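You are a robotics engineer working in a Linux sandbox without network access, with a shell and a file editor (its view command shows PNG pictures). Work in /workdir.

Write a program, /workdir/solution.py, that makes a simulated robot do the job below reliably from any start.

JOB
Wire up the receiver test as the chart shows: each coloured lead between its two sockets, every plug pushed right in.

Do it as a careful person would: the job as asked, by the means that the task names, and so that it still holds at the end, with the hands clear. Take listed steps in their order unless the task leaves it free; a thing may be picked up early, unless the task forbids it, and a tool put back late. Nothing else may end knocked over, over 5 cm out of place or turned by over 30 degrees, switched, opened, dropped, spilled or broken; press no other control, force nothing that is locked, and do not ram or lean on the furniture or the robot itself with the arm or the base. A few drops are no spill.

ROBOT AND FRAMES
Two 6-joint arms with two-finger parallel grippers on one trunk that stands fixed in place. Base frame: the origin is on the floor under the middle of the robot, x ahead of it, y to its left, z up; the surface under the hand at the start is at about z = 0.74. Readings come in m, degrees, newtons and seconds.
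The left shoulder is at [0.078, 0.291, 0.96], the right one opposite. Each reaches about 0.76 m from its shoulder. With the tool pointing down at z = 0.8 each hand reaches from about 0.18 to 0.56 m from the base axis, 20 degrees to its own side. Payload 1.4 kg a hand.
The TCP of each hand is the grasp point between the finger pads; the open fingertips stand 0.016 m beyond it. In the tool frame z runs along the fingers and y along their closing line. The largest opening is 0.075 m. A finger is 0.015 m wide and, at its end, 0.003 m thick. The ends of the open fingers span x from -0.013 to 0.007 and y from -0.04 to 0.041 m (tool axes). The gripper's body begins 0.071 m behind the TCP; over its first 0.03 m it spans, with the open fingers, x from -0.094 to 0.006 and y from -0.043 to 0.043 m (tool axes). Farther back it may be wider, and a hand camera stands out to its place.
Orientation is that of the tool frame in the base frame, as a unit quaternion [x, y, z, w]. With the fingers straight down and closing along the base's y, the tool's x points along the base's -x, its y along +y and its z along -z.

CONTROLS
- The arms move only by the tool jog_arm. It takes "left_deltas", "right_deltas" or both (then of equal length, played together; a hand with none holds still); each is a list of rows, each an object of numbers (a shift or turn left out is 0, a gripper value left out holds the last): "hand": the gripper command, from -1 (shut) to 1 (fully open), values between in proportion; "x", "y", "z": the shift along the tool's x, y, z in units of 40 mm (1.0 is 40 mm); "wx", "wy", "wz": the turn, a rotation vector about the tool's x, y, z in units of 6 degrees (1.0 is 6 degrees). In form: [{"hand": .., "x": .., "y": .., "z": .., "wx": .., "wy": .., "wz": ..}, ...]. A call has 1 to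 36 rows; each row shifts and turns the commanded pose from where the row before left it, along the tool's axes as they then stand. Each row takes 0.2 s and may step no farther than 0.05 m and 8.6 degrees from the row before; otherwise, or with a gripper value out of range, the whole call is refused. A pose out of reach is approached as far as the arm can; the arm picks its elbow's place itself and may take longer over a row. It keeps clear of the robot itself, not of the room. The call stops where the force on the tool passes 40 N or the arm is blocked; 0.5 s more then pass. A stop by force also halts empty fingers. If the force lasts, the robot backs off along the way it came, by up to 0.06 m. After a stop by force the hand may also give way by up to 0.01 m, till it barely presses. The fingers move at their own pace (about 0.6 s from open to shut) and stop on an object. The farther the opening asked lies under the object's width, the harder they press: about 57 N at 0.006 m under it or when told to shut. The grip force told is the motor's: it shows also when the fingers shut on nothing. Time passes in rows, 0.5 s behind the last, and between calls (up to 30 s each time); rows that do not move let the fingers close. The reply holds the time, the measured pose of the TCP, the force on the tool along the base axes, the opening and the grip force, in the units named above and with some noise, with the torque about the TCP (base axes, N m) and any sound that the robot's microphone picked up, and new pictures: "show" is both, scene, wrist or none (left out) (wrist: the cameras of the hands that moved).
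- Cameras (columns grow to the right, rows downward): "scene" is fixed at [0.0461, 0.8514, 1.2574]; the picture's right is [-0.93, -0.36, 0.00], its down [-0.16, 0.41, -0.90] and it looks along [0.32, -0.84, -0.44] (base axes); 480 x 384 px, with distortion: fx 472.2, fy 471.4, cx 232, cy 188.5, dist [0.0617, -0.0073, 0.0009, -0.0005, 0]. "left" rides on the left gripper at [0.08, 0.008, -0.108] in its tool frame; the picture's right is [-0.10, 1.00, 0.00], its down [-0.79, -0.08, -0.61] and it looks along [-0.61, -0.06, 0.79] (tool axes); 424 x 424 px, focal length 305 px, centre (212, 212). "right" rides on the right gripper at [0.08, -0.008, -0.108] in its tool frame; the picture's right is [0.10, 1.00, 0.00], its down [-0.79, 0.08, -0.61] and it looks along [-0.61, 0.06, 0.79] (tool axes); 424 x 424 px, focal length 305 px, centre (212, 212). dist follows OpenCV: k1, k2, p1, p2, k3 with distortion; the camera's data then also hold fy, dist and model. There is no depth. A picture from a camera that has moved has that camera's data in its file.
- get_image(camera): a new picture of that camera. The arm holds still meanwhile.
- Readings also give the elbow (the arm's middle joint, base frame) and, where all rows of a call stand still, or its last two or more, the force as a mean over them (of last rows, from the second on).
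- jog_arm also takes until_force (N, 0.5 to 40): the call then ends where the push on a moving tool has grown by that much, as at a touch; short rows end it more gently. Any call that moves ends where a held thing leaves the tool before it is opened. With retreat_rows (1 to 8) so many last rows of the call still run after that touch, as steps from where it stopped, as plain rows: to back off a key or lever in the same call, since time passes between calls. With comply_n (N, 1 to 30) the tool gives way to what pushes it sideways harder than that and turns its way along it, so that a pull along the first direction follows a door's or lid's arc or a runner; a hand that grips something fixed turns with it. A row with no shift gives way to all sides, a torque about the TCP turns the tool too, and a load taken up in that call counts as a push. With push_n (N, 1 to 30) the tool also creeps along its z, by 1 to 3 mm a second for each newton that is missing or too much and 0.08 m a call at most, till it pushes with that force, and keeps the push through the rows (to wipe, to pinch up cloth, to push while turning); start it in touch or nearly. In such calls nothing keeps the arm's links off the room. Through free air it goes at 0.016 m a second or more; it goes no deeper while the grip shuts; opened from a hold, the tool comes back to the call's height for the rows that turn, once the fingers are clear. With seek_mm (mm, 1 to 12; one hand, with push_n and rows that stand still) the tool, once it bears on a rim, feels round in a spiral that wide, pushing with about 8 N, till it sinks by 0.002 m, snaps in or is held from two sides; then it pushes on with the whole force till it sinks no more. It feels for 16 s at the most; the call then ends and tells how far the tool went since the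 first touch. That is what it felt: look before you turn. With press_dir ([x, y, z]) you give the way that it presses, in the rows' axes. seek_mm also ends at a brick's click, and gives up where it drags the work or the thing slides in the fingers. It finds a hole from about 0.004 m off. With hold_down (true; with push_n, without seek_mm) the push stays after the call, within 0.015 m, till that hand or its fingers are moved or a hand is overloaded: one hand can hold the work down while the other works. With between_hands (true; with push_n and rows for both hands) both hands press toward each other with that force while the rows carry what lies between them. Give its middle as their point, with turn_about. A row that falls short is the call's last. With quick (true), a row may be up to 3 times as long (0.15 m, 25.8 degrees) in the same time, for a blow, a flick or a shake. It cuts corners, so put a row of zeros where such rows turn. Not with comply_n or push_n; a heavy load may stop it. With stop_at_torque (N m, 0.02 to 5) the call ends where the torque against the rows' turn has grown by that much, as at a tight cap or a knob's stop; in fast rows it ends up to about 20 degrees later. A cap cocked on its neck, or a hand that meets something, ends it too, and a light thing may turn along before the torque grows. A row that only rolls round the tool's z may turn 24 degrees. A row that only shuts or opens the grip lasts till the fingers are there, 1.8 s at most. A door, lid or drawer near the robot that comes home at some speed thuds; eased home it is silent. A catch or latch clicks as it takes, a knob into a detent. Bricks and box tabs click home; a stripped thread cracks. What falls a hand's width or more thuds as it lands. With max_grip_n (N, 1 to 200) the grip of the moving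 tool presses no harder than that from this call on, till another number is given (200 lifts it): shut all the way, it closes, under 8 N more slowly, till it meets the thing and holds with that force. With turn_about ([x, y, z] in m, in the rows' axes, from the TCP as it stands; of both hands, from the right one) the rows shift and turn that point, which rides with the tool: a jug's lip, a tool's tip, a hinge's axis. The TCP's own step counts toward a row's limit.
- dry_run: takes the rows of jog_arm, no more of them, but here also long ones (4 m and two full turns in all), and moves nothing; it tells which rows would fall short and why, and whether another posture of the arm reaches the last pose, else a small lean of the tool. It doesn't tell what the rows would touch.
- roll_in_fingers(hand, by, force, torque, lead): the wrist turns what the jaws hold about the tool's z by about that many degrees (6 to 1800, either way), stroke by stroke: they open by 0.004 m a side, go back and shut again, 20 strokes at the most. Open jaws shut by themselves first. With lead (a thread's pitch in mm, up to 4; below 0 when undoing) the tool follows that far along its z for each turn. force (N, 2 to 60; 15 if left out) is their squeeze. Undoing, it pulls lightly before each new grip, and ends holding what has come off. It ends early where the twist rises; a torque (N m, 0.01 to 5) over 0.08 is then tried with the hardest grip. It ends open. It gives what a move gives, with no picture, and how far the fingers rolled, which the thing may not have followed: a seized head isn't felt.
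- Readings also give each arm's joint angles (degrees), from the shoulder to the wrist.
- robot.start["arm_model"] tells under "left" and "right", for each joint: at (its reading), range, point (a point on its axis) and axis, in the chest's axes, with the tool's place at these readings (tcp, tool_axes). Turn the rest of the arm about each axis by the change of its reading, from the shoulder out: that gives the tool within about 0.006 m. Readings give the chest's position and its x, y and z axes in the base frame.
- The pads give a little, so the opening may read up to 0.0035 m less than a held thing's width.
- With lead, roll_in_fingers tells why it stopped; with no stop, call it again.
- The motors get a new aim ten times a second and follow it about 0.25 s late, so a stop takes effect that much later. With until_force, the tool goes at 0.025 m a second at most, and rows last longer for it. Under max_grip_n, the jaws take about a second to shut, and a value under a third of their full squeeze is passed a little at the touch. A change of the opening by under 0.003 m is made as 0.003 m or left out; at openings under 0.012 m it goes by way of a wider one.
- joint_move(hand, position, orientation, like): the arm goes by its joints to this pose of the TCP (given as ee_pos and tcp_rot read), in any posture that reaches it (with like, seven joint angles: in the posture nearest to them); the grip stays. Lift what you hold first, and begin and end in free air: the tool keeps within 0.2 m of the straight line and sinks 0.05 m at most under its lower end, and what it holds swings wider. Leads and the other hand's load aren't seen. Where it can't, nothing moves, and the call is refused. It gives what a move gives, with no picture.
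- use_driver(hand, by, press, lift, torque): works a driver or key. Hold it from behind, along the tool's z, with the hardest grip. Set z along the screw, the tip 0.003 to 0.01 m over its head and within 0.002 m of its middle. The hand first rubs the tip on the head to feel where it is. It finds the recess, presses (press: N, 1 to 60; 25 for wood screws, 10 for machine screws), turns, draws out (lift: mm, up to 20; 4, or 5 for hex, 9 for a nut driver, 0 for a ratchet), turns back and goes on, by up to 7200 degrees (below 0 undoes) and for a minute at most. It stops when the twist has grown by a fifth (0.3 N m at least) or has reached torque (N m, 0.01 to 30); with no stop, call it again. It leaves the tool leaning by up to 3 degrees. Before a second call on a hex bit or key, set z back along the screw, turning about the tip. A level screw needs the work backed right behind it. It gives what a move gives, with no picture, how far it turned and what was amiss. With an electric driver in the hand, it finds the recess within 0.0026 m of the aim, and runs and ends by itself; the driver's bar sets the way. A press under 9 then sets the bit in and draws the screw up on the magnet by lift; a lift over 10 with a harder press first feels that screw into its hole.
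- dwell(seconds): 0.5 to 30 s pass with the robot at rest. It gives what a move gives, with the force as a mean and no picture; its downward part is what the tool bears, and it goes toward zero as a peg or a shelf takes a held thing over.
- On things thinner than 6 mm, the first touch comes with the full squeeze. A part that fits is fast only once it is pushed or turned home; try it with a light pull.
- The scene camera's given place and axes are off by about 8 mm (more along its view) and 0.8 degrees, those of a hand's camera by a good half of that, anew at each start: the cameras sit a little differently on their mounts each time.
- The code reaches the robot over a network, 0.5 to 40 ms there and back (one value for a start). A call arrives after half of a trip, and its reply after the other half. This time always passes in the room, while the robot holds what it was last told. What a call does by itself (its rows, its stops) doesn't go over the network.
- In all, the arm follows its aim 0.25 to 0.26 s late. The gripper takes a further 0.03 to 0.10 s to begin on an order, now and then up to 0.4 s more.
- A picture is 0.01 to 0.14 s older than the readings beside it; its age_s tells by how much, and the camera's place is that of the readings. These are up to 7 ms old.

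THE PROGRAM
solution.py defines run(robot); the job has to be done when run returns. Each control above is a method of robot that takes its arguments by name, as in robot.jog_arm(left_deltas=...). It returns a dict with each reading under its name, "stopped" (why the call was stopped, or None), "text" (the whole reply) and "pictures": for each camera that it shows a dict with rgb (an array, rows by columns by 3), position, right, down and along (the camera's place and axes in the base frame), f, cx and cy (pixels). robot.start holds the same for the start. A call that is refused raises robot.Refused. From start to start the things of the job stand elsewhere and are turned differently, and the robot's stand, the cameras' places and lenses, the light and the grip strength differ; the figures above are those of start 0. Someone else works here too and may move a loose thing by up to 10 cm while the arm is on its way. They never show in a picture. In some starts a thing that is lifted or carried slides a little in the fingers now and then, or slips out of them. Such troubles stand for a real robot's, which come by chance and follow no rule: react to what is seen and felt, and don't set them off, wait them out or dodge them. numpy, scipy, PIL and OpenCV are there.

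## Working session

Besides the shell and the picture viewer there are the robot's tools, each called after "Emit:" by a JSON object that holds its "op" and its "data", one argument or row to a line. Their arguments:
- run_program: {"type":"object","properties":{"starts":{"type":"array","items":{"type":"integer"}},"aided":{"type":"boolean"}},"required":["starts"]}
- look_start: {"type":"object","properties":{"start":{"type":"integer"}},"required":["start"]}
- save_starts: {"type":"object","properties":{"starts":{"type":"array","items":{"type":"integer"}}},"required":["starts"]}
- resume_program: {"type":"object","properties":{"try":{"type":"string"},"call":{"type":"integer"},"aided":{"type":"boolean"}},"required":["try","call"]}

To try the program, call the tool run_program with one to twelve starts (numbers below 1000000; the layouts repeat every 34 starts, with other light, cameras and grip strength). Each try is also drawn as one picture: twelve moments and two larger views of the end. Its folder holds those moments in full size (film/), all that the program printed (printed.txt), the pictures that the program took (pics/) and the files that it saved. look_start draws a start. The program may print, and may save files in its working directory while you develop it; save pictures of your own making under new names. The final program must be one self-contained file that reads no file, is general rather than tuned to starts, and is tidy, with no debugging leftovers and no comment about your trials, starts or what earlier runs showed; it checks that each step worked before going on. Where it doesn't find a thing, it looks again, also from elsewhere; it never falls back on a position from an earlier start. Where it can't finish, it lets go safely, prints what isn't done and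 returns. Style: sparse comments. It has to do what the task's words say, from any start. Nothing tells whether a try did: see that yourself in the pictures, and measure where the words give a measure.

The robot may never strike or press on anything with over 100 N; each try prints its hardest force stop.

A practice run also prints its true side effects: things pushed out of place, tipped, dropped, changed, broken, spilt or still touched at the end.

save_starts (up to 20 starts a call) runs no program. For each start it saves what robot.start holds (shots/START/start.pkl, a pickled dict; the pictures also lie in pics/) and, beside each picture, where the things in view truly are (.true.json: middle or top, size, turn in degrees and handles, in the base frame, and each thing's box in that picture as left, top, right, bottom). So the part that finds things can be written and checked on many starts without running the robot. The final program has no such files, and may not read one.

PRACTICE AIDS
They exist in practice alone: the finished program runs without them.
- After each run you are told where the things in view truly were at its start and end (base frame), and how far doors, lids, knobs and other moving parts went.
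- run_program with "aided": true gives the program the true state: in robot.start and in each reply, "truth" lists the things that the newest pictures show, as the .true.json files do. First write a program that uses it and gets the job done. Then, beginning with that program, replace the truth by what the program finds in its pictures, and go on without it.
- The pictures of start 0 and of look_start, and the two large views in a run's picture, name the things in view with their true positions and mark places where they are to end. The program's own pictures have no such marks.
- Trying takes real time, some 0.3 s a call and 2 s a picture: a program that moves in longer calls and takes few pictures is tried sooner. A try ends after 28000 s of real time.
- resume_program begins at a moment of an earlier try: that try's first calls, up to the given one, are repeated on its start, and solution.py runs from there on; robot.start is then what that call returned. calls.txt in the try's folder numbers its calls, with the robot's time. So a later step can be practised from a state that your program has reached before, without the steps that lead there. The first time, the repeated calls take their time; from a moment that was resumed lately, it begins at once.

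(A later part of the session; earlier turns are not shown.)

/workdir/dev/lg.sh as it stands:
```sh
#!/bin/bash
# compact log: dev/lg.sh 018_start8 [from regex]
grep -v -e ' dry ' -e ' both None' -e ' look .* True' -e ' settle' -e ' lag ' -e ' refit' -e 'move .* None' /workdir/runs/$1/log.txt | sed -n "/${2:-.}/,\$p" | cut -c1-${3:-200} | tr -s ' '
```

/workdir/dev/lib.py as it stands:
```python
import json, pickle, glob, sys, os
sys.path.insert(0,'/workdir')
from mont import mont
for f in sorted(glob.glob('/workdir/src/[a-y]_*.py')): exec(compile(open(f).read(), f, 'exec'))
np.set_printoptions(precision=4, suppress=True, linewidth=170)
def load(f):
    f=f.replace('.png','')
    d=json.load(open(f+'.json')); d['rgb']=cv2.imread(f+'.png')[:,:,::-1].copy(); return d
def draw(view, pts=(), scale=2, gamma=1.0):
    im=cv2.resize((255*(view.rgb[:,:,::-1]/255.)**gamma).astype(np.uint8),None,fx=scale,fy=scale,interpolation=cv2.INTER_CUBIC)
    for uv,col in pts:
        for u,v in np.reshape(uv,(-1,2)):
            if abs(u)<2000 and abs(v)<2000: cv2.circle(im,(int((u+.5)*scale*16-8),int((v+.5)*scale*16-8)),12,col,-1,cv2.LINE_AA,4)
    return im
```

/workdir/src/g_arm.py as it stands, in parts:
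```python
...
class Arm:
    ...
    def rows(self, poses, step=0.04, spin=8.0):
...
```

```bash
cd /workdir; dev/sm.sh '022_start4[15]' 2>&1 | cut -c1-330;  dev/sm.sh '022_start38' 2>&1 | cut -c1-330
```

```text
== 022_start41
 c+ c+ s12 s12
1@6 SHIFT black -63 84 -40 112 R 0 g(0,-2) s12 s12 s12
2@24 SHIFT black -60 31 -50 86 R 0 g(0,-1) s12 s12 s12
3@44 SHIFT blue -63 -84 -40 -112 R 0 g(-1,-2) s12 s12 s12
4@64 SHIFT blue -60 -30 -50 -88 R 0 g(-2,-1) s12 s12 s12
5@83 SEAT yellow -62 136 -2 4 R g(-1,0) t-1 t0 t9 P snap s11 s11 s11
6@102 SEAT yellow -58 188 42 6 R g(-1,0) t4 P snap s10 s10 s10
7@117 SHIFT green -63 -136 -40 -136 R 0 g(1,-2) s10 s10 s10
8@138 SEAT green -41 -134 -3 7 R g(1,-2) t3 P snap s9 s9 s9
9@155 SEAT green -57 -187 -40 5 R g(-1,-1) t6 P snap s8 s8 s8
10@170 SEAT black -41 108 -8 1 L g(-1,0) t4 P snap s7 s7 s7
11@185 SEAT black -45 91 -26 2 R g(1,0) t-2 t10 P snap s6 s6 s6
12@203 SHIFT white -64 -246 -50 -246 R 0 g(0,-1) s6 s6 s6
13@225 SEAT white -49 -244 -2 9 R g(0,-1) t-2 t5 P snap s5 s5 s5
14@242 SEAT white -58 -295 -48 10 R nofix#151 nofix#152 g(1,-1) HELD[-0.0, -0.0]35.3 51.3 1.7/90 t1 t1 t6 P snap s4 s4 s4
15@259 SEAT red -64 246 0 0 L g(-1,-1) t-2 t-1 t5 P snap s3 s3 s3
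16@278 SEAT red -61 303 22 3 L nofix#178 g(1,0) t-3 t4 P snap s2 s2 s2
17@297 SEAT blue -41 -111 6 11 R g(-1,0) t4 P t12 P STOPPED stopped in row 9 (right hand): the arm was blocked; the commanded pose is n snap s1 s1 s1
18@315 SEAT blue -45 -98 37 8 R g(-1,-1) t4 P snap s0 s0 s0
19@334
335 536.1 END real 1008 s
== 022_start45
 c- c+ c- c+ s12 s12
1@7 SHIFT black -63 84 -40 112 L 8 g(0,-2) s12 s12 s12
2@37 SHIFT black -61 29 -39 88 L 0 g(1,0) s12 s12 s12
3@69 SHIFT blue -63 -84 -40 -112 R 0 g(-1,-1) s11 s12 s12
4@93 SHIFT blue -61 -29 -39 -88 R 0 g(0,-1) s? s12 s12
5@119 SHIFT yellow -62 136 -40 136 L 8 g(0,-1) s? s12 s12
6@153 SEAT yellow -44 140 10 4 L g(-1,0) t0 t6 P snap s? s11 s11
7@171 SEAT yellow -56 188 41 6 L g(0,0) t4 P snap s9 s10 s10
8@193 SHIFT green -63 -136 -40 -136 R 0 g(0,0) s? s10 s10
9@221 SEAT green -42 -138 -7 7 R g(0,-3) t-2 t4 P snap s? s9 s9
10@237 SEAT green -57 -187 -41 5 R g(0,-1) <right hand out of reach, app> SETBACK out of reach s8 s9 s9
11@256 SEAT green -59 -189 -49 5 L g(2,-1) HELD[0.0, -0.0] 0.2 3.6 -1.9/89 t-2 t5 P snap s? s8 s8
12@275 SEAT black -41 113 -10 1 L g(1,-1) <left hand out of reach, appr> SETBACK out of reach s? s8 s8
13@294 SEAT black -41 114 -15 1 L g(0,-1) <left hand out of reach, appr> SETBACK out of reach s? s8 s8
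14@312 SEAT black -43 112 -20 1 L g(2,0) t6 P snap s? s7 s7
15@328 SEAT black -40 97 -21 2 L g(-1,-1) <left hand out of reach, appr> SETBACK out of reach s? s7 s7
16@348 SEAT black -39 96 -26 2 L g(1,1) t4 P snap s? s6 s6
17@363 SHIFT white -64 -246 -50 -246 R 0 g(0,-1) s? s6 s6
18@388 SEAT white -50 -247 -4 9 R g(3,0) t-2 t4 P snap s? s5 s5
19@407 SEAT white -58 -294 -48 10 R nofix#204 g(1,0) t3 P snap s4 s4 s4
20@422 SHIFT red -65 246 -39 246 L 0 g(0,0) s? s4 s4
21@457 SEAT red -36 247 8 0 L g(-1,-2) t-2 t0 t6 P t15 P snap s2 s3 s3
22@475 SHIFT red -61 303 -39 303 L 0 nofix#239 g(0,0) s? s3 s3
23@498 SEAT red -37 304 11 3 L nofix#249 g(0,-3) t4 P snap s? s2 s2
24@516 SEAT blue -41 -113 4 11 R g(0,1) HELD[0.0, 1.2]-0.2 0.2 1.5/90 t0 t0 t2 P t16 P STOPPED stopped in row 12 (right hand): the arm was blocked; the commanded pose is  snap s1 s1 s1
25@534 SEAT blue -38 -101 36 8 R BLOCKED [11.8 5.5 7.4] BLOCKED [10.9 5.3 7.7] BLOCKED [5.4 2.8 6.4] SETBACK the fingers do not get down beside the blue plug s? s1 s1 s1
26@551 SEAT blue -38 -101 36 8 R g(-2,-3) HELD[0.0, -1.2]1.5 0.1 0.7/89 t4 P snap s0 s0 s0 s0
27@572
573 742.5 END real 1274 s
== 022_start38
 c- c+ c- c+ s12 s12
1@7 SHIFT black -63 85 -40 112 L 0 g(0,0) s12 s12 s12
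2@33 SHIFT black -61 30 -50 88 L 0 g(2,0) s12 s12 s12
3@57 SHIFT blue -63 -84 -40 -112 L 0 g(0,-1) s? s12 s12
4@77 SHIFT blue -60 -30 -50 -86 L 0 g(0,-2) s? s12 s12
5@98 SHIFT yellow -63 136 -40 136 L 0 g(-1,0) s? s12 s12
6@120 SEAT yellow -41 136 3 4 L g(1,-1) t-1 t5 P snap s11 s11 s11
7@137 SEAT yellow -57 187 41 6 L g(1,0) t6 P snap s10 s10 s10
8@154 SHIFT green -63 -136 -40 -136 L 0 g(0,-1) s10 s10 s10
9@180 SEAT green -43 -132 -2 7 L g(-1,0) t8 P snap s9 s9 s9
10@197 SEAT green -57 -187 -41 5 L g(-1,-1) t-2 t5 P snap s8 s8 s8
11@215 SEAT black -43 114 -6 1 L g(0,0) HELD[0.0, 2.3] 1. -0.3 0.4/90 t3 P snap s7 s7 s7
12@231 SEAT black -47 95 -26 2 L g(0,-1) t3 P snap s6 s6 s6
13@247 SHIFT white -63 -246 -39 -246 R 0 g(0,0) s6 s6 s6
14@283 SEAT white -39 -249 -8 9 R g(0,0) <right hand out of reach, app> SETBACK out of reach s6 s6 s6
15@300 SEAT white -39 -252 -20 9 R g(0,-1) t-2 t4 P snap s5 s5 s5
16@316 SEAT white -58 -292 -47 10 R nofix#173 g(0,-1) t4 P snap s4 s4 s4
17@331 SHIFT red -65 246 -50 246 L 0 g(2,1) HELD[0.0, -0.1] 2.6 -1.1 0.9/90 s4 s4 s4
18@357 SEAT red -51 244 4 0 L g(0,0) HELD[-0.0, 0.0] 2.6 -0.5 0.5/90 t2 P snap <left hand out of reach, appr> s3 s3 s3
19@374 SEAT red -61 303 22 3 L <left hand out of reach, appr> SETBACK out of reach <left hand out of reach, appr> <left hand out of reach, appr> s0 <left hand out of reach, appr> s0 <left hand out of reach, appr> s0 <left hand out of reach, appr> s0 <left hand out of reach, appr>
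20@386 SETBACK no loose plug in sight <left hand out of reach, appr> <left hand out of reach, appr> nofix#213 s0 <left hand out of reach, appr> s0 <left hand out of reach, appr> nofix#217 s0 <left hand out of reach, appr> s0 <left hand out of reach, appr>
21@393 SETBACK no loose plug in sight <left hand out of reach, appr> <left hand out of reach, appr> s0 <left hand out of reach, appr> s0 <left hand out of reach, appr> s0 <left hand out of reach, appr> s0 <left hand out of reach, appr>
22@400 SETBACK no loose plug in sight <left hand out of reach, appr> <left hand out of reach, appr> s0 <left hand out of reach, appr> s0 <left hand out of reach, appr> s0 <left hand out of reach, appr> s0 <left hand out of reach, appr>
23@407 SETBACK no loose plug in sight <left hand out of reach, appr> <left hand out of reach, appr> s0 <left hand out of reach, appr> s0 <left hand out of reach, appr> s0 <left hand out of reach, appr> s0 <left hand out of reach, appr>
24@414 SETBACK no loose plug in sight <left hand out of reach, appr> <left hand out of reach, appr> s0 <left hand out of reach, appr> nofix#248 s0 <left hand out of reach, appr> s0 <left hand out of reach, appr> s0 <left hand out of reach, appr>
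25@421 SETBACK no loose plug in sight <left hand out of reach, appr> <left hand out of reach, appr> nofix#254 s0 <left hand out of reach, appr> nofix#256 s0 <left hand out of reach, appr> nofix#258 s0 <left hand out of reach, appr> nofix#260 s0 <left hand out of reach, appr>
26@428 SETBACK no loose plug in sight <left hand out of reach, appr> <left hand out of reach, appr> nofix#262 s0 <left hand out of reach, appr> nofix#264 s0 <left hand out of reach, appr> nofix#266 s0 <left hand out of reach, appr> nofix#268 s0 <left hand out of reach, appr>
27@435 SETBACK no loose plug in sight <left hand out of reach, appr> <left hand out of reach, appr> nofix#269 nofix#270 s0 <left hand out of reach, appr> nofix#272 s0 <left hand out of reach, appr> nofix#274 s0 <left hand out of reach, appr> nofix#276 s0 STOPPED stopped in row 2 (right hand): the arm was blocked; the commanded p
28@442 SETBACK no loose plug in sight <left hand out of reach, appr> <left hand out of reach, appr> nofix#278 s0 <left hand out of reach, appr> nofix#280 s? <left hand out of reach, appr> nofix#282 s? <left hand out of reach, appr> nofix#284 s? STOPPED stopped in row 2 (right hand): the force on the tool passed its limit at 40 <
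29@449 SETBACK no arm reaches the red plug <left hand out of reach, appr> <left hand out of reach, appr> nofix#286 s0 <left hand out of reach, appr> nofix#288 s0 <left hand out of reach, appr> nofix#290 s0 <left hand out of reach, appr> nofix#292 s0 STOPPED stopped in row 2 (right hand): the force on the tool passed its limit at
30@464 SETBACK no loose plug in sight <left hand out of reach, appr> <left hand out of reach, appr>
467 595.5 END real 1034 s
```

```bash
cd /workdir && dev/lg.sh 022_start41 'SEAT blue' 230 | head -24; grep -n "look" runs/022_start41/log.txt | tail -6; grep "look" runs/022_start45/log.txt | tail -8; grep sockets runs/022_start45/log.txt | tail -4
```

```text
 299 477.9 SEAT blue [ -41. -111.] 6 11 right
 300 479.4 plug [ -41.2 -111.1 5.6] [-0. -0. 6.7] 40 60 | true-est [ 1.7 -0.4 1.4] 90
 301 480.5 plug [ -41.2 -110.9 6. ] [ 0. -0. 6.7] 38 60 | true-est [ 1.7 -0.6 1. ] 90
 305 483.9 gripped 0.0109 22 -3.0 [-0.6 0. -0.3] | true-est [ 2.5 -0.6 2.5] 91
 306 486.5 held [0. 0. 0.3] [ 0. -0. 0.] | true-est [ 0.9 -0.5 2. ] 91
 307 489.0 tip [ 3.5 0.6 -1.1] drift [ 0.3 -1.8] [ 0.2 0.2 -0.2] | true-est [ 1.6 -0.5 2. ] 91
 307 489.0 push 22 0.1
 308 493.1 tip [12. 0.2 -1.3] drift [ 0.3 -1.8] [-0.1 1.1 -0.6] | true-est [ 1.1 -0.7 1.8] 90
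 308 493.1 push 24 0.25
 309 495.3 STOPPED stopped in row 9 (right hand): the arm was blocked; the commanded pose is now the measured one
 309 495.3 TEXT heard: snap
 312 499.9 sockets 0:1.5 2:1.6 4:1.6 5:1.6 6:1.4 7:1.6 9:1.4 10:1.7 11:1.2
 312 499.9 survey False blu -44,-98,38
 313 501.6 sockets 0:1.5 2:1.6 3:1.6 4:1.6 5:1.6 6:1.4 7:1.6 8:0.2 9:1.4 10:1.7 11:1.6
 313 501.6 survey False blu -44,-98,38
 314 503.6 sockets 0:1.6 1:1.5 2:1.6 3:1.7 4:1.6 5:1.7 6:1.5 7:1.6 8:0.2 9:1.6 10:1.7 11:1.6
 314 503.6 survey False blu -45,-98,37
 315 507.2 STEP 18
 317 507.2 SEAT blue [-45. -98.] 37 8 right
 318 508.9 plug [-45. -98. 6.1] [ 0. -0. 37.1] 43 60 | true-est [2.2 0.4 0.9] 90
 319 510.1 plug [-44.9 -98.1 6.1] [ 0. -0. 37.1] 36 60 | true-est [2.1 0.5 0.9] 90
 325 515.1 gripped 0.0107 28 0.0 [-1.4 0. -0.9] | true-est [1.2 0.3 0.7] 90
 326 517.9 held [-0. 0. -0.4] [ 0. -0. 0.] | true-est [ 1.8 -1.3 -0.3] 90
 327 520.4 tip [ 4. -0.1 0.3] drift [ 0.3 -1.8] [-0. -0.5 0.6] | true-est [ 2.2 -0.7 0.9] 91
1030: 331  528.6 look left True [ 0.3 -0.6  0.1] [-0.1 -0.4  0. ] #205
1031: 331  528.6 look right True [ 7.  -2.3 -3.2] [ 0.8 -0.8  0.7] #206
1037: 332  530.2 look left True [-0.9 -0.1  0.7] [ 0.1  0.2 -0.1] #207
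1038: 332  530.2 look right True [ 1.4  1.2 -0. ] [ 0.   0.3 -0.5] #208
1044: 333  532.2 look left True [ 0.1  0.5 -0.5] [-0.   0.2  0.1] #209
1045: 333  532.2 look right True [-5.   0.3  2.4] [-0.6 -0.4 -0.3] #210
 568  733.1 look left True [ 0.5  0.4 -0.2] [-0.1 -0.6 -0.2] #289
 568  733.1 look right True [ 4.1 -0.9  1.3] [ 0.1 -0.9 -0.4] #290
 569  734.9 look left True [ 0.5 -1.3 -0.1] [0.5 0.  0.3] #291
 569  734.9 look right True [ 5.9 -0.5 -3.2] [0.9 0.8 0.3] #292
 570  736.8 look left True [-1.8  1.5 -0.1] [-0.4  0.7  0.1] #293
 570  736.8 look right True [-5.7 -1.7  2.5] [-0.7 -0.5 -0. ] #294
 571  739.5 look left True [-0.  -0.7 -0.1] [-0.1 -0.2 -0.2] #295
 571  739.5 look right True [ 6.3 -1.1 -0.9] [0.4 0.  0.7] #296
 568  733.1 sockets 0:1.5 2:1.6 4:1.4 5:1.5 6:1.6 7:1.3 9:1.7 11:0.9
 569  734.9 sockets 0:1.7 2:1.6 3:1.6 4:1.5 5:1.5 6:1.6 7:1.5 8:1.4 9:1.7 11:0.9
 570  736.8 sockets 0:1.7 1:1.5 2:1.6 3:1.6 4:1.5 5:1.6 6:1.6 7:1.6 8:1.7 9:1.7 10:0.9 11:1.0
 571  739.5 sockets 0:1.7 1:1.6 2:1.6 3:1.6 4:1.5 5:1.6 6:1.6 7:1.6 8:1.7 9:1.7 10:1.1 11:1.0
```

```bash
cd /workdir && python3 dev/show.py 022_start41 a.png 2 1.7 206 210 && python3 dev/show.py 022_start45 b.png 2 1.7 290 296 && python3 -c "
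import cv2,numpy as np
cv2.imwrite('/workdir/v/a.png',np.vstack([cv2.imread('/workdir/v/%s.png'%k)[200:] for k in 'ab']))"
```

```text
(no output)
```

View /workdir/v/a.png

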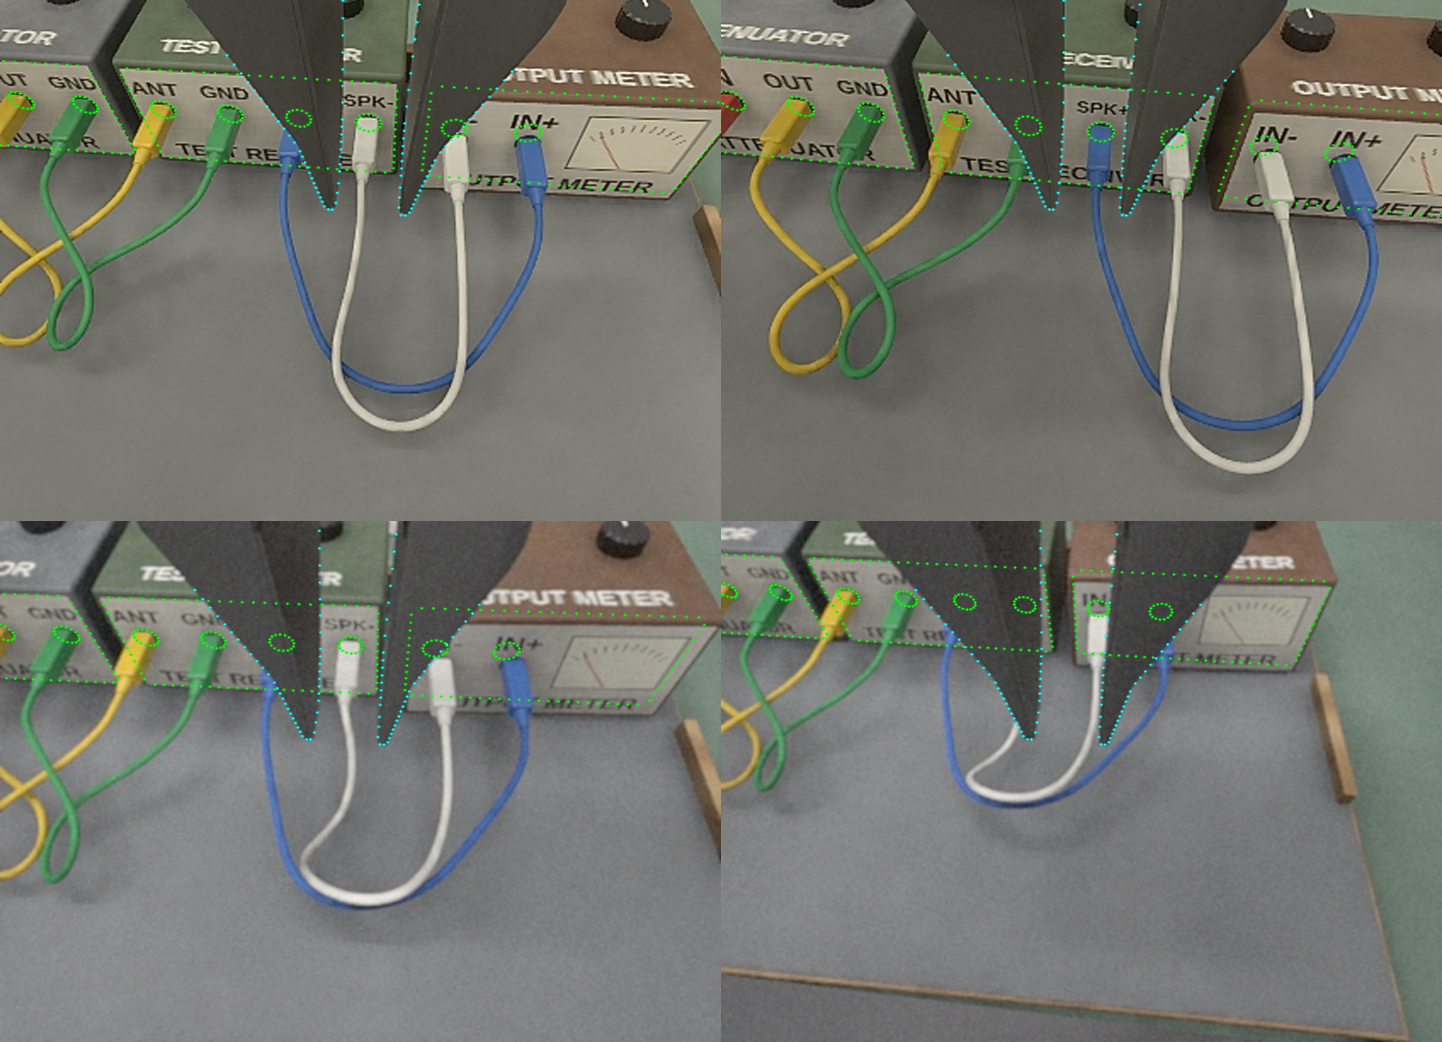

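```bash
cd /workdir && cat > dev/pushes.py <<'P'
import sys,glob,re,collections
C=collections.Counter(); rows=[]
for g in sys.argv[1:]:
  for f in sorted(glob.glob('/workdir/runs/%s/log.txt'%g)):
    L=[l.split() for l in open(f) if len(l.split())>2]
    for i,w in enumerate(L):
        if w[2] in('SEAT','AGAIN'): cur=(w[-2],w[-1][0])
        if w[2]=='tip': tip=' '.join(w[3:])
        if w[2]=='push':
            nxt=[x for x in L[i+1:i+8] if int(x[0])==int(w[0])+1]
            snap=any('snap' in x for x in nxt); st=[x for x in nxt if x[2]=='STOPPED']
            C[(w[3],w[4],snap,bool(st))]+=1
            if not snap or st:
                t2=[' '.join(x[3:]) for x in nxt if x[2]=='tip']
                cl=lambda t:re.sub(r' drift \[.*?\]','',t.split('|')[0])
                rows.append((f.split('/')[-2],cur,w[3],'snap' if snap else '-',st and 'BLOCK row '+st[0][6],cl(tip),'->',t2 and cl(t2[0])))
for k in sorted(C): print(k,C[k])
for r in rows: print(*r)
P
python3 dev/pushes.py '021_*' '022_*'
```

```text
('22', '0.1', False, False) 24
('22', '0.1', True, False) 146
('24', '0.25', False, False) 4
('24', '0.25', False, True) 2
('24', '0.25', True, False) 12
('24', '0.25', True, True) 6
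('25', '0.4', False, False) 3
('25', '0.4', True, False) 1
021_start1 ('4', 'l') 22 - [] [ 5.1 0.3 -0.5] [ 0.4 -0.3 0.1]  -> [12. 0.1 -0.6] [ 0.5 0.4 -0.3] 
021_start14 ('8', 'r') 22 - [] [ 5.3 -0. -0.7] [ 0.2 -0.2 0.4]  -> [14.7 0. -0.8] [0.2 0.1 0.2] 
021_start14 ('8', 'r') 24 snap BLOCK row 12 [14.7 0. -0.8] [0.2 0.1 0.2]  -> []
021_start3 ('3', 'l') 22 - [] [ 4.8 -0.2 0.4] [ 0.1 0.8 -0.3]  -> [ 8.6 -0.2 -0.3] [-0.2 1.6 -1. ] 
021_start3 ('3', 'l') 24 - BLOCK row 9 [ 8.6 -0.2 -0.3] [-0.2 1.6 -1. ]  -> [ 8.4 -0.1 -0.5] [-0.7 2.5 -0.8] 
021_start3 ('3', 'l') 22 - [] [13.2 -0.9 -0.8] [ 0.2 -0. -2.7]  -> [14.3 -0.3 -0.6] [ 0.3 -0.5 -0.4] 
021_start3 ('3', 'l') 24 - [] [14.3 -0.3 -0.6] [ 0.3 -0.5 -0.4]  -> [15.3 -0.2 -0.6] [ 0.3 -0.6 -0.6] 
021_start3 ('3', 'l') 25 - [] [15.3 -0.2 -0.6] [ 0.3 -0.6 -0.6]  -> [16.1 -0.1 -0.5] [ 0.4 -0.7 -0.5] 
021_start3 ('3', 'l') 22 - [] [12.6 -0.6 0.2] [ 0.2 -0.1 -1.9]  -> [13.7 -0.3 0.3] [ 0.5 -0.5 -0.9] 
021_start3 ('8', 'r') 22 - [] [ 9.5 -0.3 -0.3] [-0.9 -0.7 -0.4]  -> [12.1 -0.1 -0.4] [-0.5 -0. 0.4] 
021_start8 ('4', 'l') 22 - [] [ 4.4 0.1 -0.3] [ 0.2 -0.3 0.2]  -> [11.4 0.2 -0.4] [0.4 0.3 0.1] 
021_start8 ('0', 'l') 22 - [] [3.8 0.1 0.2] [ 0.1 -0.1 -0.1]  -> [12.6 0.2 0. ] [0.1 0.2 0.8] 
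021_start8 ('0', 'l') 24 snap BLOCK row 12 [12.6 0.2 0. ] [0.1 0.2 0.8]  -> []
022_start34 ('4', 'l') 22 - [] [ 3.5 -0.3 0.9] [ 0.2 -0.4 0. ]  -> [11.8 -0.2 0.7] [ 0.4 0.2 -0.3] 
022_start34 ('7', 'r') 22 - [] [ 5.6 -0.1 2.2] [-0.2 -0.9 -0.2]  -> [10.7 -0. 1.9] [-0.6 0.1 -0.1] 
022_start34 ('7', 'r') 24 - [] [10.7 -0. 1.9] [-0.6 0.1 -0.1]  -> [10.9 0. 1.8] [-0.8 0.2 0.4] 
022_start34 ('7', 'r') 25 - [] [10.9 0. 1.8] [-0.8 0.2 0.4]  -> [11.1 0.1 1.8] [-0.8 0.3 0.4] 
022_start34 ('7', 'r') 22 - [] [11.3 0.7 0.4] [-0.6 0. 0.4]  -> [13. 0.3 0.3] [-1. 0.5 0.3] 
022_start34 ('3', 'l') 22 - [] [ 5. -0.2 -0.6] [ 0. -0.4 -0.2]  -> [15.2 -0.1 -0.4] [-0.2 -0. -0.1] 
022_start41 ('11', 'r') 22 - [] [ 3.5 0.6 -1.1] [ 0.2 0.2 -0.2]  -> [12. 0.2 -1.3] [-0.1 1.1 -0.6] 
022_start41 ('11', 'r') 24 snap BLOCK row 9 [12. 0.2 -1.3] [-0.1 1.1 -0.6]  -> []
022_start43 ('4', 'l') 22 - [] [ 4.8 -0.3 -0.6] [ 0.3 -0.2 0.1]  -> [11.2 -0.2 -0.6] [ 0.8 0.4 -0. ] 
022_start43 ('4', 'l') 24 - [] [11.2 -0.2 -0.6] [ 0.8 0.4 -0. ]  -> [14. -0.1 -0.5] [ 0.6 0.1 -0. ] 
022_start43 ('11', 'r') 22 - [] [ 3.8 0.2 -1. ] [0.5 0.2 0.4]  -> [12.3 -0.1 -1.1] [ 0.2 0.9 -0.4] 
022_start43 ('11', 'r') 24 snap BLOCK row 8 [12.3 -0.1 -1.1] [ 0.2 0.9 -0.4]  -> []
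022_start45 ('0', 'l') 22 - [] [ 5.5 -0. 0.6] [ 0. -0.3 -0.7]  -> [15.2 -0. 0.6] [ 0.2 -0.3 0. ] 
022_start45 ('11', 'r') 22 - [] [2. 0. 0.1] [0.2 0.4 0.6]  -> [15.5 0.1 -0.2] [0.2 0. 0.2] 
022_start45 ('11', 'r') 24 snap BLOCK row 12 [15.5 0.1 -0.2] [0.2 0. 0.2]  -> []
022_start52 ('10', 'r') 22 - [] [ 3.8 -0.3 0. ] [ 0.6 -0.7 0.2] -> [14.8 -0.2 0.2] [ 0.1 -0.7 -0.3]
022_start56 ('7', 'r') 22 - [] [4.9 0.3 0.9] [-0.2 -0.9 -0.2]  -> [12.2 0.1 0.8] [-0.5 0.2 -0.4] 
022_start56 ('1', 'l') 22 - [] [ 3.1 -0.3 -3.2] [ 0.1 0.5 -0.4]  -> [10.5 -0.2 -3.3] [-0.1 0.5 -0.6] 
022_start56 ('0', 'l') 22 - [] [ 5. -0.1 -0.5] [ 0.1 0.3 -0.8]  -> [13.1 -0.2 -0.5] [0.1 0.3 0.1] 
022_start56 ('8', 'r') 22 - [] [ 4.6 -0.1 -0.6] [0.1 0.1 0.3]  -> [11.5 -0. -0.6] [-0.3 0.6 0.3] 
022_start56 ('8', 'r') 24 - [] [11.5 -0. -0.6] [-0.3 0.6 0.3]  -> [13.3 -0.1 -0.5] [-0.2 0.6 -0.2] 
022_start56 ('8', 'r') 25 - [] [13.3 -0.1 -0.5] [-0.2 0.6 -0.2]  -> [13.9 -0. -0.5] [-0.3 0.6 -0.2] 
022_start59 ('10', 'r') 22 - [] [ 5.1 -0.1 -0.2] [-0.2 -0.1 -0.4] -> [15.3 -0.1 -0.1] [ 0.1 -0.2 -0.1]
022_start59 ('10', 'r') 24 snap BLOCK row 12 [15.3 -0.1 -0.1] [ 0.1 -0.2 -0.1] -> []
022_start67 ('3', 'l') 22 - [] [2.1 0.2 1.7] [0.2 0.2 0.2]  -> [ 6.4 -0. 1.2] [ 0.2 1.1 -0.4] 
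022_start67 ('3', 'l') 24 - BLOCK row 9 [ 6.4 -0. 1.2] [ 0.2 1.1 -0.4]  -> [6.5 0.1 1.2] [-0.2 1.6 -0.5] 
```

```bash
cd /workdir && grep -n -A42 "374 .* SEAT red\|SEAT red \[-61" runs/022_start38/log.txt | cut -c1-250 | tr -s ' ' | head -60; grep -B12 -A14 "t2\|heard: snap" runs/022_start38/log.txt | tail -28 | cut -c1-220 | tr -s ' '
```

```text
1066: 376 506.3 SEAT red [-61. 303.] 22 3 left
1067- 377 507.8 move left [-77. 297. 71.] off [11.6 -6.8 7.8] None
1068- 377 507.8 lag left [-2.01 -0.05 2.1 -1.33 -0.59 -1.34] [-0.31 -3.03 3.75 -1.53 -0.28 -0.22]
1069- 377 507.8 look left True [ 0. -2.2 0.3] [-0.8 -0.1 -0.5] #203
1070- 377 507.8 plug [-60.9 303. 7.4] [-0. 0. 22.1] 41 60 | true-est [1.3 0.9 0.6] 90
1071- 378 508.8 move left [-77. 297. 38.] off [ 5.3 -3.4 5.8] None
1072- 378 508.8 lag left [-1. 1.11 0.94 -1.65 -0.36 -0.86] [-0.71 -2.59 4.13 -2.19 -0.42 -0.57]
1073- 378 508.8 look left True [ 0.1 0.4 -0.1] [-0.2 -0.1 0. ] #204
1074- 378 508.8 plug [-61. 303.2 6.6] [-0. 0. 21.4] 34 60 | true-est [1.3 0.8 1.4] 90
1075- 379 509.8 TEXT left hand out of reach, approached as far as the arm can: row 2 (row 2: the arm would meet the robot's body; short by 0.005 m and 0.0 degrees)
1076- 379 509.8 move left [-77. 297. 20.] off [ 1.7 -3.6 9.9] out of reach
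1077- 379 509.8 SETBACK out of reach
1078- 381 511.2 TEXT left hand out of reach, approached as far as the arm can: row 1 (row 1: the arm would meet the robot's body; short by 0.012 m and 0.0 degrees)
1079- 381 511.2 move left [-75. 293. 105.] off [ 0. -0. -75.] out of reach
1080- 382 511.9 TEXT left hand out of reach, approached as far as the arm can: row 1 (row 1: the arm would meet the robot's body; short by 0.031 m and 7.0 degrees)
1081- 382 511.9 both out of reach
1082- 382 511.9 look left True [ 0.5 -0.2 0.3] [ 0.2 -0.2 -0. ] #205
1083- 382 511.9 look right True [-1.1 0.8 2.7] [ 1.1 -0.4 0.6] #206
1084- 382 511.9 sockets 0:1.3 10:1.1 11:0.1
1085- 382 511.9 survey False
1086- 383 513.1 TEXT left hand out of reach, approached as far as the arm can: row 1 (row 1: the arm would meet the robot's body; short by 0.029 m and 7.0 degrees)
1087- 383 513.1 both out of reach
1088- 383 513.1 look left True [-0.1 0.1 0.4] [-0. 0.2 -0.1] #207
1089- 383 513.1 look right True [ 3. 1.7 -1.2] [-0.1 0.3 0.1] #208
1090- 383 513.1 sockets 0:1.3 10:1.1 11:0.1
1091- 383 513.1 survey False
1092- 384 514.4 TEXT left hand out of reach, approached as far as the arm can: row 1 (row 1: the arm would meet the robot's body; short by 0.037 m and 6.0 degrees)
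1093- 384 514.4 both out of reach
1094- 384 514.4 look left True [ 0. -0.2 0.2] [0. 0.1 0. ] #209
1095- 384 514.4 look right True [-2.2 -2.3 0.4] [ 0.2 -0.3 0.1] #210
1096- 384 514.4 sockets 0:1.3 10:1.1 11:0.1
1097- 384 514.4 survey False
1098- 385 516.0 TEXT left hand out of reach, approached as far as the arm can: row 1 (row 1: the arm would meet the robot's body; short by 0.034 m and 7.0 degrees)
1099- 385 516.0 both out of reach
1100- 385 516.0 look left True [-0. 0.2 -0. ] [-0. 0. 0.] #211
1101- 385 516.0 look right True [0.6 1.3 0.5] [-0.2 -0. -0. ] #212
1102- 385 516.0 sockets 0:1.3 10:1.1 11:0.1
1103- 385 516.0 survey False
1104- 386 517.8 TEXT left hand out of reach, approached as far as the arm can: row 1 (row 1: the arm would meet the robot's body; short by 0.035 m and 6.0 degrees)
1105- 386 517.8 both out of reach
1106- 386 517.8 STEP 20
1107- 386 517.8 SETBACK no loose plug in sight
1108- 388 519.3 TEXT left hand out of reach, approached as far as the arm can: row 1 (row 1: the arm would meet the robot's body; short by 0.01 m and 0.0 degrees)
--
 365 485.8 refit [13, 3, 11] 19
 365 485.8 gripped 0.0108 28 0.0 [ 0.3 0. -0.2] | true-est [ 1.9 -0.9 0.6] 90
 366 487.6 move left [-61. 232. 66.] off [ 1.2 -0.4 -2. ] None
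 366 487.6 lag left [-0.07 -0.83 0.26 0.37 0.07 0.16] [ 0.1 0.33 -0.38 -0.14 0.14 0.19]
 366 487.6 look left True [-0.3 0.5 -0.5] [ 0.1 -0.2 0.6] #195
 366 487.6 refit [11, 1, 9] 20
 366 487.6 held [-0. 0. 0.] [ 0. -0. 0.] | true-est [ 2.6 -0.5 0.5] 90
 367 490.0 look left True [-1.8 -0.3 -0.8] [ 0.1 0.4 -0.1] #196
 367 490.0 refit [9, 4, 5] 18
 367 490.0 refit would [0. 0. 0.2]
 367 490.0 tip [ 2.2 -0.2 0.3] drift [-0.3 -4.1] [0.2 0.7 0.1] | true-est [2.4 0.1 0.4] 90
 367 490.0 push 22 0.1
 368 493.9 TEXT heard: snap
 369 495.3 TEXT left hand out of reach, approached as far as the arm can: row 1 (row 1: the arm can't take that pose from this posture; short by 0.0 m and 4.0 degrees)
 370 496.6 move left [-31. 232. 115.] off [25.3 -0.3 9.2] None
 370 496.6 lag left [-0.17 -4.03 6.2 -1.69 -0.04 -0.04] [ 0.03 -0.36 0.31 -0.82 0.12 0.17]
 371 498.5 both None
 371 498.5 lag left [ 0.79 -3.59 5.75 -1.63 -0.5 0.85] [ 0.35 -1.04 1. -1.47 -0.08 0.51]
 371 498.5 lag right [-0.34 0.1 0.08 -0.58 -0.97 -0.33] [ 0.16 0.03 0.21 -0.05 -0.19 0.25]
 371 498.5 look left True [ 3.4 -0.4 0.5] [ 0.7 -0.2 0.7] #197
 371 498.5 look right True [1.2 2.2 0.6] [ 0.1 -0.4 -0. ] #198
 371 498.5 sockets 0:1.6 1:1.8 2:1.6 3:0.0 4:1.1 5:1.6 6:1.3 7:1.3 9:1.7 11:0.1
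 371 498.5 survey False red -61,303,22 blu -52,-84,-8 blu -42,-108,8
 372 500.3 both None
 372 500.3 lag left [-0.03 -2.91 5.11 -0.31 0.14 -0.37] [ 0.34 -1.73 1.69 -1.59 -0.02 0.37]
 372 500.3 lag right [-0.3 0.35 -0.31 0.05 0.23 -0.22] [ 0.04 0.16 0.09 -0.03 -0.1 0.16]
 372 500.3 look left True [0.3 0.3 0.5] [-0.3 0.2 -0.1] #199
```

```bash
cd /workdir && sed -n 366,372p runs/022_start38/calls.txt | cut -c1-400; cat runs/022_*/log.txt | grep " dry " | sed 's/.*\] //' | sed 's/[0-9.]\+/N/g' | sort | uniq -c | sort -rn | head -8 | cut -c1-330; cat runs/022_*/log.txt | grep "TEXT.*reach" | grep -v start38 | sed 's/.*TEXT//; s/[0-9.]\+/N/g' | sort | uniq -c | sort -rn | head; python3 - <<'P'
import pickle
S=pickle.load(open('/workdir/runs/022_start38/state18.pkl','rb'))
print(S['start']['arm_model']['left']['range'])
P
```

```text
366 487.6 s jog_arm
367 490.0 s jog_arm
368 493.9 s jog_arm
369 495.3 s jog_arm
370 496.6 s jog_arm
371 498.5 s jog_arm
372 500.3 s jog_arm
    524 every row is in reach
    366 degrees about the base axes)
      6 left hand would fall short: row N, N, N (row N: the arm would meet the other arm; short by N m and N degrees; another posture of the arm reaches the last pose)
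      4 right hand would fall short: row N (row N: the arm would meet the robot's body; short by N m and N degrees; another posture of the arm reaches the last pose)
      1 right hand would fall short: row N, N, N (row N: the arm would meet the other arm; short by N m and N degrees; no clear posture reaches the last pose from here)
      1 left hand would fall short: row N, N (row N: the arm would meet the robot's body; short by N m and N degrees; another posture of the arm reaches the last pose)
      1 left hand would fall short: row N (row N: the arm would meet the robot's body; short by N m and N degrees; another posture of the arm reaches the last pose)
     72  left hand out of reach, approached as far as the arm can: row N (row N: the arm would meet the robot's body; short by N m and N degrees)
      4  right hand out of reach, approached as far as the arm can: row N (row N: the arm would meet the robot's body; short by N m and N degrees)
      2  right hand out of reach, approached as far as the arm can: row N (row N: the arm can't take that pose from this posture; short by N m and N degrees)
      1  left hand out of reach, approached as far as the arm can: row N (row N: the arm can't take that pose from this posture; short by N m and N degrees)
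[[-148.0, 173.0], [-88.0, 118.0], [0.0, 0.0], [2.0, 175.0], [-88.0, 88.0], [2.0, 178.0], [-118.0, 118.0]]
```

```bash
cd /workdir && for s in 34 43 52 56 59 64 67; do dev/sm.sh 022_start$s | sed -E 's/( s[0-9?]+)+$//' | grep -E "==|c-|SETBACK|STOPPED|BLOCKED|AGAIN|<|(t-?[0-9]+ .*){4}" | cut -c1-260; done; grep -h -B1 "SETBACK out of reach" runs/022_start{45,34,56}/log.txt | grep move | cut -c1-100; grep -h "TEXT.*reach" runs/022_start{45,34,56,52}/log.txt | cut -c1-200
```

```text
== 022_start34
9@185 SEAT green -42 -137 -4 7 R g(-2,-1) <right hand out of reach, app> SETBACK out of reach
10@203 SEAT green -44 -139 -10 7 R g(-1,-2) t-1 t6 P t11 P t11 P t11 i-17.7
11@221 AGAIN 7 R g(-1,-2) t11 P t13 P snap
19@372 SEAT red -50 244 4 0 L g(3,-2) HELD[-0.0, 0.2] 4.2 -0. 0.2/91 t-4 t-2 t2 t2 t-4 t2 P snap
20@393 SEAT red -61 303 20 3 L nofix#226 g(1,0) HELD[0.0, -0.0] 3.2 -0.1 1.5/90 t-3 t-1 t0 t5 P t15 P snap
== 022_start43
 c- c+ c- c+
15@234 SEAT blue -44 -113 7 11 R g(0,0) t-1 t4 P t12 P STOPPED stopped in row 8 (right hand): the arm was blocked; the commanded pose is n snap
== 022_start52
== 022_start56
 c- c+ c- c+
8@159 SHIFT green -63 -136 -50 -136 R 0 <right hand out of reach, app> SETBACK out of reach
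18@356 SEAT red -50 245 7 0 L g(0,-1) t-2 t1 t5 P t13 P snap
21@411 SEAT blue -44 -96 40 8 R g(2,-1) t5 P t12 P t13 P t14 i-13.
22@431 AGAIN 8 R g(0,-1) t16 P snap
== 022_start59
5@71 SEAT yellow -63 136 -2 4 R g(0,-1) HELD[-0.0, 1.9]-0.2 0.7 -1.8/110 t-1 t0 t0 t0 t0 t0 t0 t0 t0 t0 t0 t0 t0 t0 STOPPED stopped in row 1 (right hand): the force on the tool passed its limit at 40 SETBACK the yellow plug found no hole
11@187 SEAT black -57 93 -31 2 R g(2,0) t-2 t-1 t0 t0 t6 P snap
13@226 SEAT white -59 -295 -49 10 R nofix#159 nofix#160 g(0,0) t-2 t-1 t0 t5 P t15 P STOPPED stopped in row 12 (right hand): the arm was blocked; the commanded pose is  snap
16@286 SEAT blue -43 -112 8 11 R g(9,2) SETBACK the fingers did not close well on the blue plug
17@298 SEAT blue -43 -114 9 11 R BLOCKED [11. 2.2 5.4] g(0,0) t1 t5 P snap
== 022_start64
7@104 SEAT green -63 -136 0 7 R g(0,-1) t-3 t-1 t0 t5 P snap
15@239 SEAT blue -43 -113 5 11 R g(-1,-1) t8 P snap <right hand out of reach, app>
16@256 SEAT blue -55 -98 40 8 R g(-7,0) SETBACK the fingers did not close well on the blue plug
17@272 SEAT blue -56 -94 43 8 R g(-4,0) SETBACK the fingers did not close well on the blue plug
18@286 SEAT blue -56 -94 44 8 R BLOCKED [-0.9 -0.2 4.3] g(1,0) t7 P snap <right hand out of reach, app>
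== 022_start67
1@6 SHIFT black -63 85 -40 112 L 0 g(4,1) SETBACK the fingers did not close well on the black plug
2@21 AGAIN 9 R SETBACK the white plug is not where it was
16@245 SEAT red -61 302 21 3 L nofix#168 g(1,-2) HELD[-0.0, -0.1] 2.6 -0.6 -0.1/88 t2 P t6 P STOPPED stopped in row 9 (left hand): the arm was blocked; the commanded pose is no t6 i-19.4
17@262 AGAIN 3 L g(0,0) t10 P snap
 175  217.5 move right [ -69. -137.   71.] off [-3.   2.5  8.1] out of reach
 244  269.0 TEXT right hand out of reach, approached as far as the arm can: row 13 (row 13: the arm would meet the robot's body; short by 0.004 m and 0.0 degrees)
 282  335.9 TEXT left hand out of reach, approached as far as the arm can: row 9 (row 9: the arm would meet the robot's body; short by 0.009 m and 0.0 degrees)
 301  365.8 TEXT left hand out of reach, approached as far as the arm can: row 8 (row 8: the arm would meet the robot's body; short by 0.016 m and 0.0 degrees)
 338  426.4 TEXT left hand out of reach, approached as far as the arm can: row 8 (row 8: the arm would meet the robot's body; short by 0.008 m and 0.0 degrees)
 193  253.1 TEXT right hand out of reach, approached as far as the arm can: row 9 (row 9: the arm would meet the robot's body; short by 0.015 m and 0.0 degrees)
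 175  217.5 TEXT right hand out of reach, approached as far as the arm can: row 6 (row 6: the arm would meet the robot's body; short by 0.011 m and 0.0 degrees)
```

```bash
cd /workdir && cat runs/022_*/log.txt | grep " dry .*about the base axes" | head -3 | cut -c1-420; dev/lg.sh 022_start59 'SEAT yellow' 200 | head -24; grep -n "look" runs/022_start59/log.txt | sed -n '40,62p' | awk '{print $2,$NF}' | tr '\n' ' '; dev/lg.sh 022_start67 'SHIFT black' 200 | head -22
```

```text
  10   20.0 dry left [-79.  84.  19.] left hand would fall short: row 2, 3 (row 2: the arm would meet the robot's body; short by 0.061 m and 0.0 degrees; no clear posture reaches the last pose from here; it does with the tool turned by [-9.0, 10.0, -7.0] degrees about the base axes)
  11   20.0 dry right [-79.  84.  19.] right hand would fall short: row 2, 3 (row 2: the arm would meet the robot's body; short by 0.062 m and 0.0 degrees; no clear posture reaches the last pose from here; it does with the tool turned by [0.0, -15.0, 0.0] degrees about the base axes)
  12   20.0 dry left [-72.  84.  19.] left hand would fall short: row 2, 3 (row 2: the arm would meet the robot's body; short by 0.028 m and 0.0 degrees; no clear posture reaches the last pose from here; it does with the tool turned by [-9.0, 10.0, -7.0] degrees about the base axes)
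 73 121.2 SEAT yellow [-63. 136.] -2 4 right
 74 123.9 plug [-62.5 136.1 6. ] [-0. 0. 0.] 39 60 | true-est [-0.4 -0.1 1. ] 90
 75 124.9 plug [-62.5 136.2 6.1] [-0. 0. -0.] 50 60 | true-est [-0.4 -0.2 0.9] 90
 77 126.7 gripped 0.0109 25 1.6 [ 0.5 0. -0.6] | true-est [-0.4 0.4 -0.8] 91
 78 129.3 held [-0. 0. 1.9] [ 0. -0. 0.] | true-est [-0.2 0.7 -1.8] 110
 79 131.7 tip [-0.6 -0.2 -2.2] drift [0. 0.] [-0.3 0.7 0.4] | true-est [ 0. 0.6 -1.1] 108
 80 134.3 tip [-0. 0.2 0.1] drift [-0.2 -1.9] [-0.3 0.5 0.6] | true-est [-0.5 0.2 -1.3] 108
 81 136.9 tip [-0. -0.3 0.6] drift [-0.1 -1.9] [-0.8 0.9 0.4] | true-est [-0.5 0.7 -1.1] 108
 82 139.5 tip [ 0. -0. 0.7] drift [-0.1 -2. ] [-0.5 0.4 0.4] | true-est [-0.6 0.4 -0.9] 108
 83 142.0 tip [0. 0.3 1.5] drift [-0.1 -1.2] [-0.3 0.3 0.3] | true-est [-0.6 0. -1.7] 109
 84 144.6 tip [-0.1 -0.8 -1.6] drift [0. 0.1] [-0.7 0.7 0.6] | true-est [-0.5 0.3 -0.8] 108
 85 147.2 tip [ 0. -0.1 -0.5] drift [-0.4 -0.2] [-0.3 0.5 0.6] | true-est [-0.6 0.5 -1.7] 108
 86 149.8 tip [ 0. 2.3 -1.3] drift [-0.9 0.1] [-0.2 0.6 0.5] | true-est [-0.6 0.1 -1. ] 108
 87 152.3 tip [0. 1.5 3. ] drift [-0.4 0. ] [-0.1 0.2 0.5] | true-est [-0.6 -0.1 -1.1] 109
 88 154.9 tip [-0. -1.1 1.3] drift [0.7 0.3] [-0.1 0.3 0.3] | true-est [-0.6 0.4 -1.5] 109
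 89 157.6 tip [-0.1 -0.2 -2.1] drift [ 0.7 -0.2] [-0.7 0.6 0.5] | true-est [-0.5 0.6 -1.2] 108
 90 160.2 tip [0.2 1.2 0.5] drift [ 0.1 -0.6] [-0.3 0.3 0.4] | true-est [-0.8 0.1 -1.7] 109
 91 162.8 tip [0. 0.3 2.8] drift [-0. -0.5] [-0.3 0.2 0.2] | true-est [-0.7 -0. -0.9] 109
 92 165.3 tip [-0. -2.1 -0.3] drift [ 0.3 -0.6] [-0.6 0.8 0.3] | true-est [-0.6 0.4 -1.1] 108
 94 169.5 held [-0. 0. 0.1] [ 0. -0. 0.] | true-est [-0.5 -0.4 -2. ] 109
 99 173.5 STOPPED stopped in row 1 (right hand): the force on the tool passed its limit at 40 N (the readings are from after the stop); the commanded pose is now the measured one
 100 175.2 SETBACK the yellow plug found no hole
 103 179.2 sockets 1:0.6 2:0.6 3:0.0 5:0.0 6:0.2 7:0.0 9:0.2 11:0.0
 103 179.2 survey False red -63,304,-0 red -63,246,-0 yel -62,186,9 yel -59,136,9 bla -40,109,-8 bla -61,87,10 blu -61,-90,-11 blu -42,-112,5 gre -63,-136,-1 gre -63,-194,0 whi -63,-246,-0 whi -63,-3
68 #44 69 #45 69 #46 70 #47 70 #48 74 #49 75 #50 77 #51 78 #52 79 #53 80 #54 81 #55 82 #56 83 #57 84 #58 85 #59 86 #60 87 #61 88 #62 89 #63 90 #64 91 #65 92 #66  10 15.3 SHIFT black [-63. 85.] [-40. 112.] left 0
 11 17.4 plug [-63.3 84.2 6.1] [-0. -0. -0.2] 51 60 | true-est [ 0.3 -0.2 0.9] 90
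 12 18.4 plug [-63.2 84.3 6. ] [-0. -0. 0.1] 49 60 | true-est [ 0.3 -0.3 1. ] 90
 15 21.0 gripped 0.0109 28 0.0 [4.1 0. 0.9] | true-est [2.3 0.9 1.2] 90
 15 21.0 SETBACK the fingers did not close well on the black plug
 18 25.9 sockets 0:0.0 2:0.4 4:0.1 5:0.2 6:0.1 8:0.1 9:0.8 10:0.8
 18 25.9 survey False red -63,304,0 red -63,246,-1 yel -63,194,-1 yel -63,136,2 bla -62,84,0 bla -63,27,0 blu -63,-26,-0 blu -63,-84,0 gre -63,-136,-0 gre -63,-194,1 whi -63,-246,-0 whi -63,-304,0
 19 28.7 sockets 0:0.0 2:0.4 3:0.0 4:0.1 5:0.2 6:0.1 7:0.0 8:0.1 9:0.8 10:0.9 11:0.1
 19 28.7 survey False red -63,304,-0 red -63,246,-1 yel -63,194,-1 yel -63,136,1 bla -62,84,0 bla -63,27,0 blu -63,-26,-0 blu -63,-84,0 gre -63,-136,-0 gre -63,-194,0 whi -63,-246,0 whi -63,-304,0
 20 32.7 sockets 0:0.1 1:0.3 2:0.4 3:0.0 4:0.1 5:0.2 6:0.2 7:0.1 8:0.1 9:0.9 10:0.9 11:0.1
 20 32.7 survey False red -63,304,-0 red -63,246,-1 yel -63,194,-1 yel -62,136,-2 bla -62,83,-0 bla -63,27,1 blu -63,-26,-0 blu -63,-84,-0 gre -63,-136,-0 gre -63,-194,0 whi -63,-246,0
 21 39.0 STEP 2
 23 39.0 AGAIN 9 right
 24 41.3 plug [ -15.3 -142. 51.9] [ 0.2 -0. 1. ] 10 60
 24 41.3 SETBACK the white plug is not where it was
 27 45.0 sockets 0:0.0 2:0.4 4:0.1 5:0.2 6:0.2 7:0.0 9:0.7 11:0.1
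 27 45.0 survey False red -63,303,-1 red -63,246,-1 yel -63,194,-1 yel -63,136,3 bla -62,84,0 bla -63,27,0 blu -63,-26,0 blu -63,-84,-0 gre -63,-136,-1 gre -63,-194,0 whi -63,-246,-0 whi -63,-304,0
 28 47.6 sockets 0:0.0 2:0.4 3:0.0 4:0.1 5:0.2 6:0.2 7:0.1 8:0.2 9:0.8 11:0.1
 28 47.6 survey False red -63,304,-1 red -63,246,-1 yel -63,194,-1 yel -63,136,0 bla -62,84,0 bla -63,27,0 blu -63,-26,0 blu -63,-84,-0 gre -63,-136,-1 gre -63,-194,0 whi -63,-246,0 whi -63,-304,-0
 29 51.6 sockets 0:0.1 1:0.3 2:0.4 3:0.1 4:0.1 5:0.2 6:0.2 7:0.1 8:0.2 9:0.8 10:0.9 11:0.1
 29 51.6 survey False red -63,304,-1 red -63,246,-1 yel -63,194,-1 yel -63,136,-2 bla -62,83,0 bla -63,26,0 blu -63,-26,-0 blu -63,-84,-0 gre -63,-136,-1 gre -63,-194,0 whi -63,-246,0 whi -63,-304,
 30 57.7 STEP 3
```

```bash
cd /workdir && python3 dev/show.py 022_start59 a.png 4 2.4 51 52 53 60 crop=120,120,280,300 bare=1 && python3 dev/show.py 022_start59 b.png 4 2.4 51 52 53 60 crop=120,120,280,300 && python3 -c "
import cv2,numpy as np
cv2.imwrite('/workdir/v/a.png',np.vstack([cv2.imread('/workdir/v/%s.png'%k) for k in 'ab']))"; sed -n '/ 92  165.3 tip/,/SETBACK/p' runs/022_start59/log.txt | cut -c1-170 | tr -s ' '
```

```text
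 92 165.3 tip [-0. -2.1 -0.3] drift [ 0.3 -0.6] [-0.6 0.8 0.3] | true-est [-0.6 0.4 -1.1] 108
 93 167.4 move right [-63. 60. 65.] off [-0.3 -0.7 -3.6] None
 93 167.4 lag right [-0.06 -0.48 -0.16 0.41 -0.37 -0.24] [-0.19 -0.25 -0.07 0.29 -0.13 -0.02]
 94 169.5 move right [-80. 136. 38.] off [ 0.4 -0.4 1.7] None
 94 169.5 lag right [ 0.19 0.27 -0. -0.16 0.44 0.28] [-0.11 -0.14 -0.07 0.22 0.05 0.09]
 94 169.5 look right True [ 0.8 -2.1 -1.9] [-0.2 0.1 -0.4] #67
 94 169.5 refit [9, 0, 5] 15
 94 169.5 held [-0. 0. 0.1] [ 0. -0. 0.] | true-est [-0.5 -0.4 -2. ] 109
 95 170.5 move right [-80. 136. 18.] off [1.1 0.7 7.2] None
 96 171.2 settle [1.5 0.3 6.7]
 97 171.9 settle [ 1.5 -0. 6.2]
 98 172.6 settle [ 2.6 -0.2 5.7]
 99 173.5 STOPPED stopped in row 1 (right hand): the force on the tool passed its limit at 40 N (the readings are from after the stop); the commanded pose is now the me
 100 175.2 move right [-76. 137. 105.] off [-0.7 -2.2 -4.1] None
 100 175.2 lag right [ 0.19 -0.42 -0.02 -0.26 0.24 0.17] [-0.04 -0.31 -0.08 0.12 0.14 0.16]
 100 175.2 SETBACK the yellow plug found no hole
```

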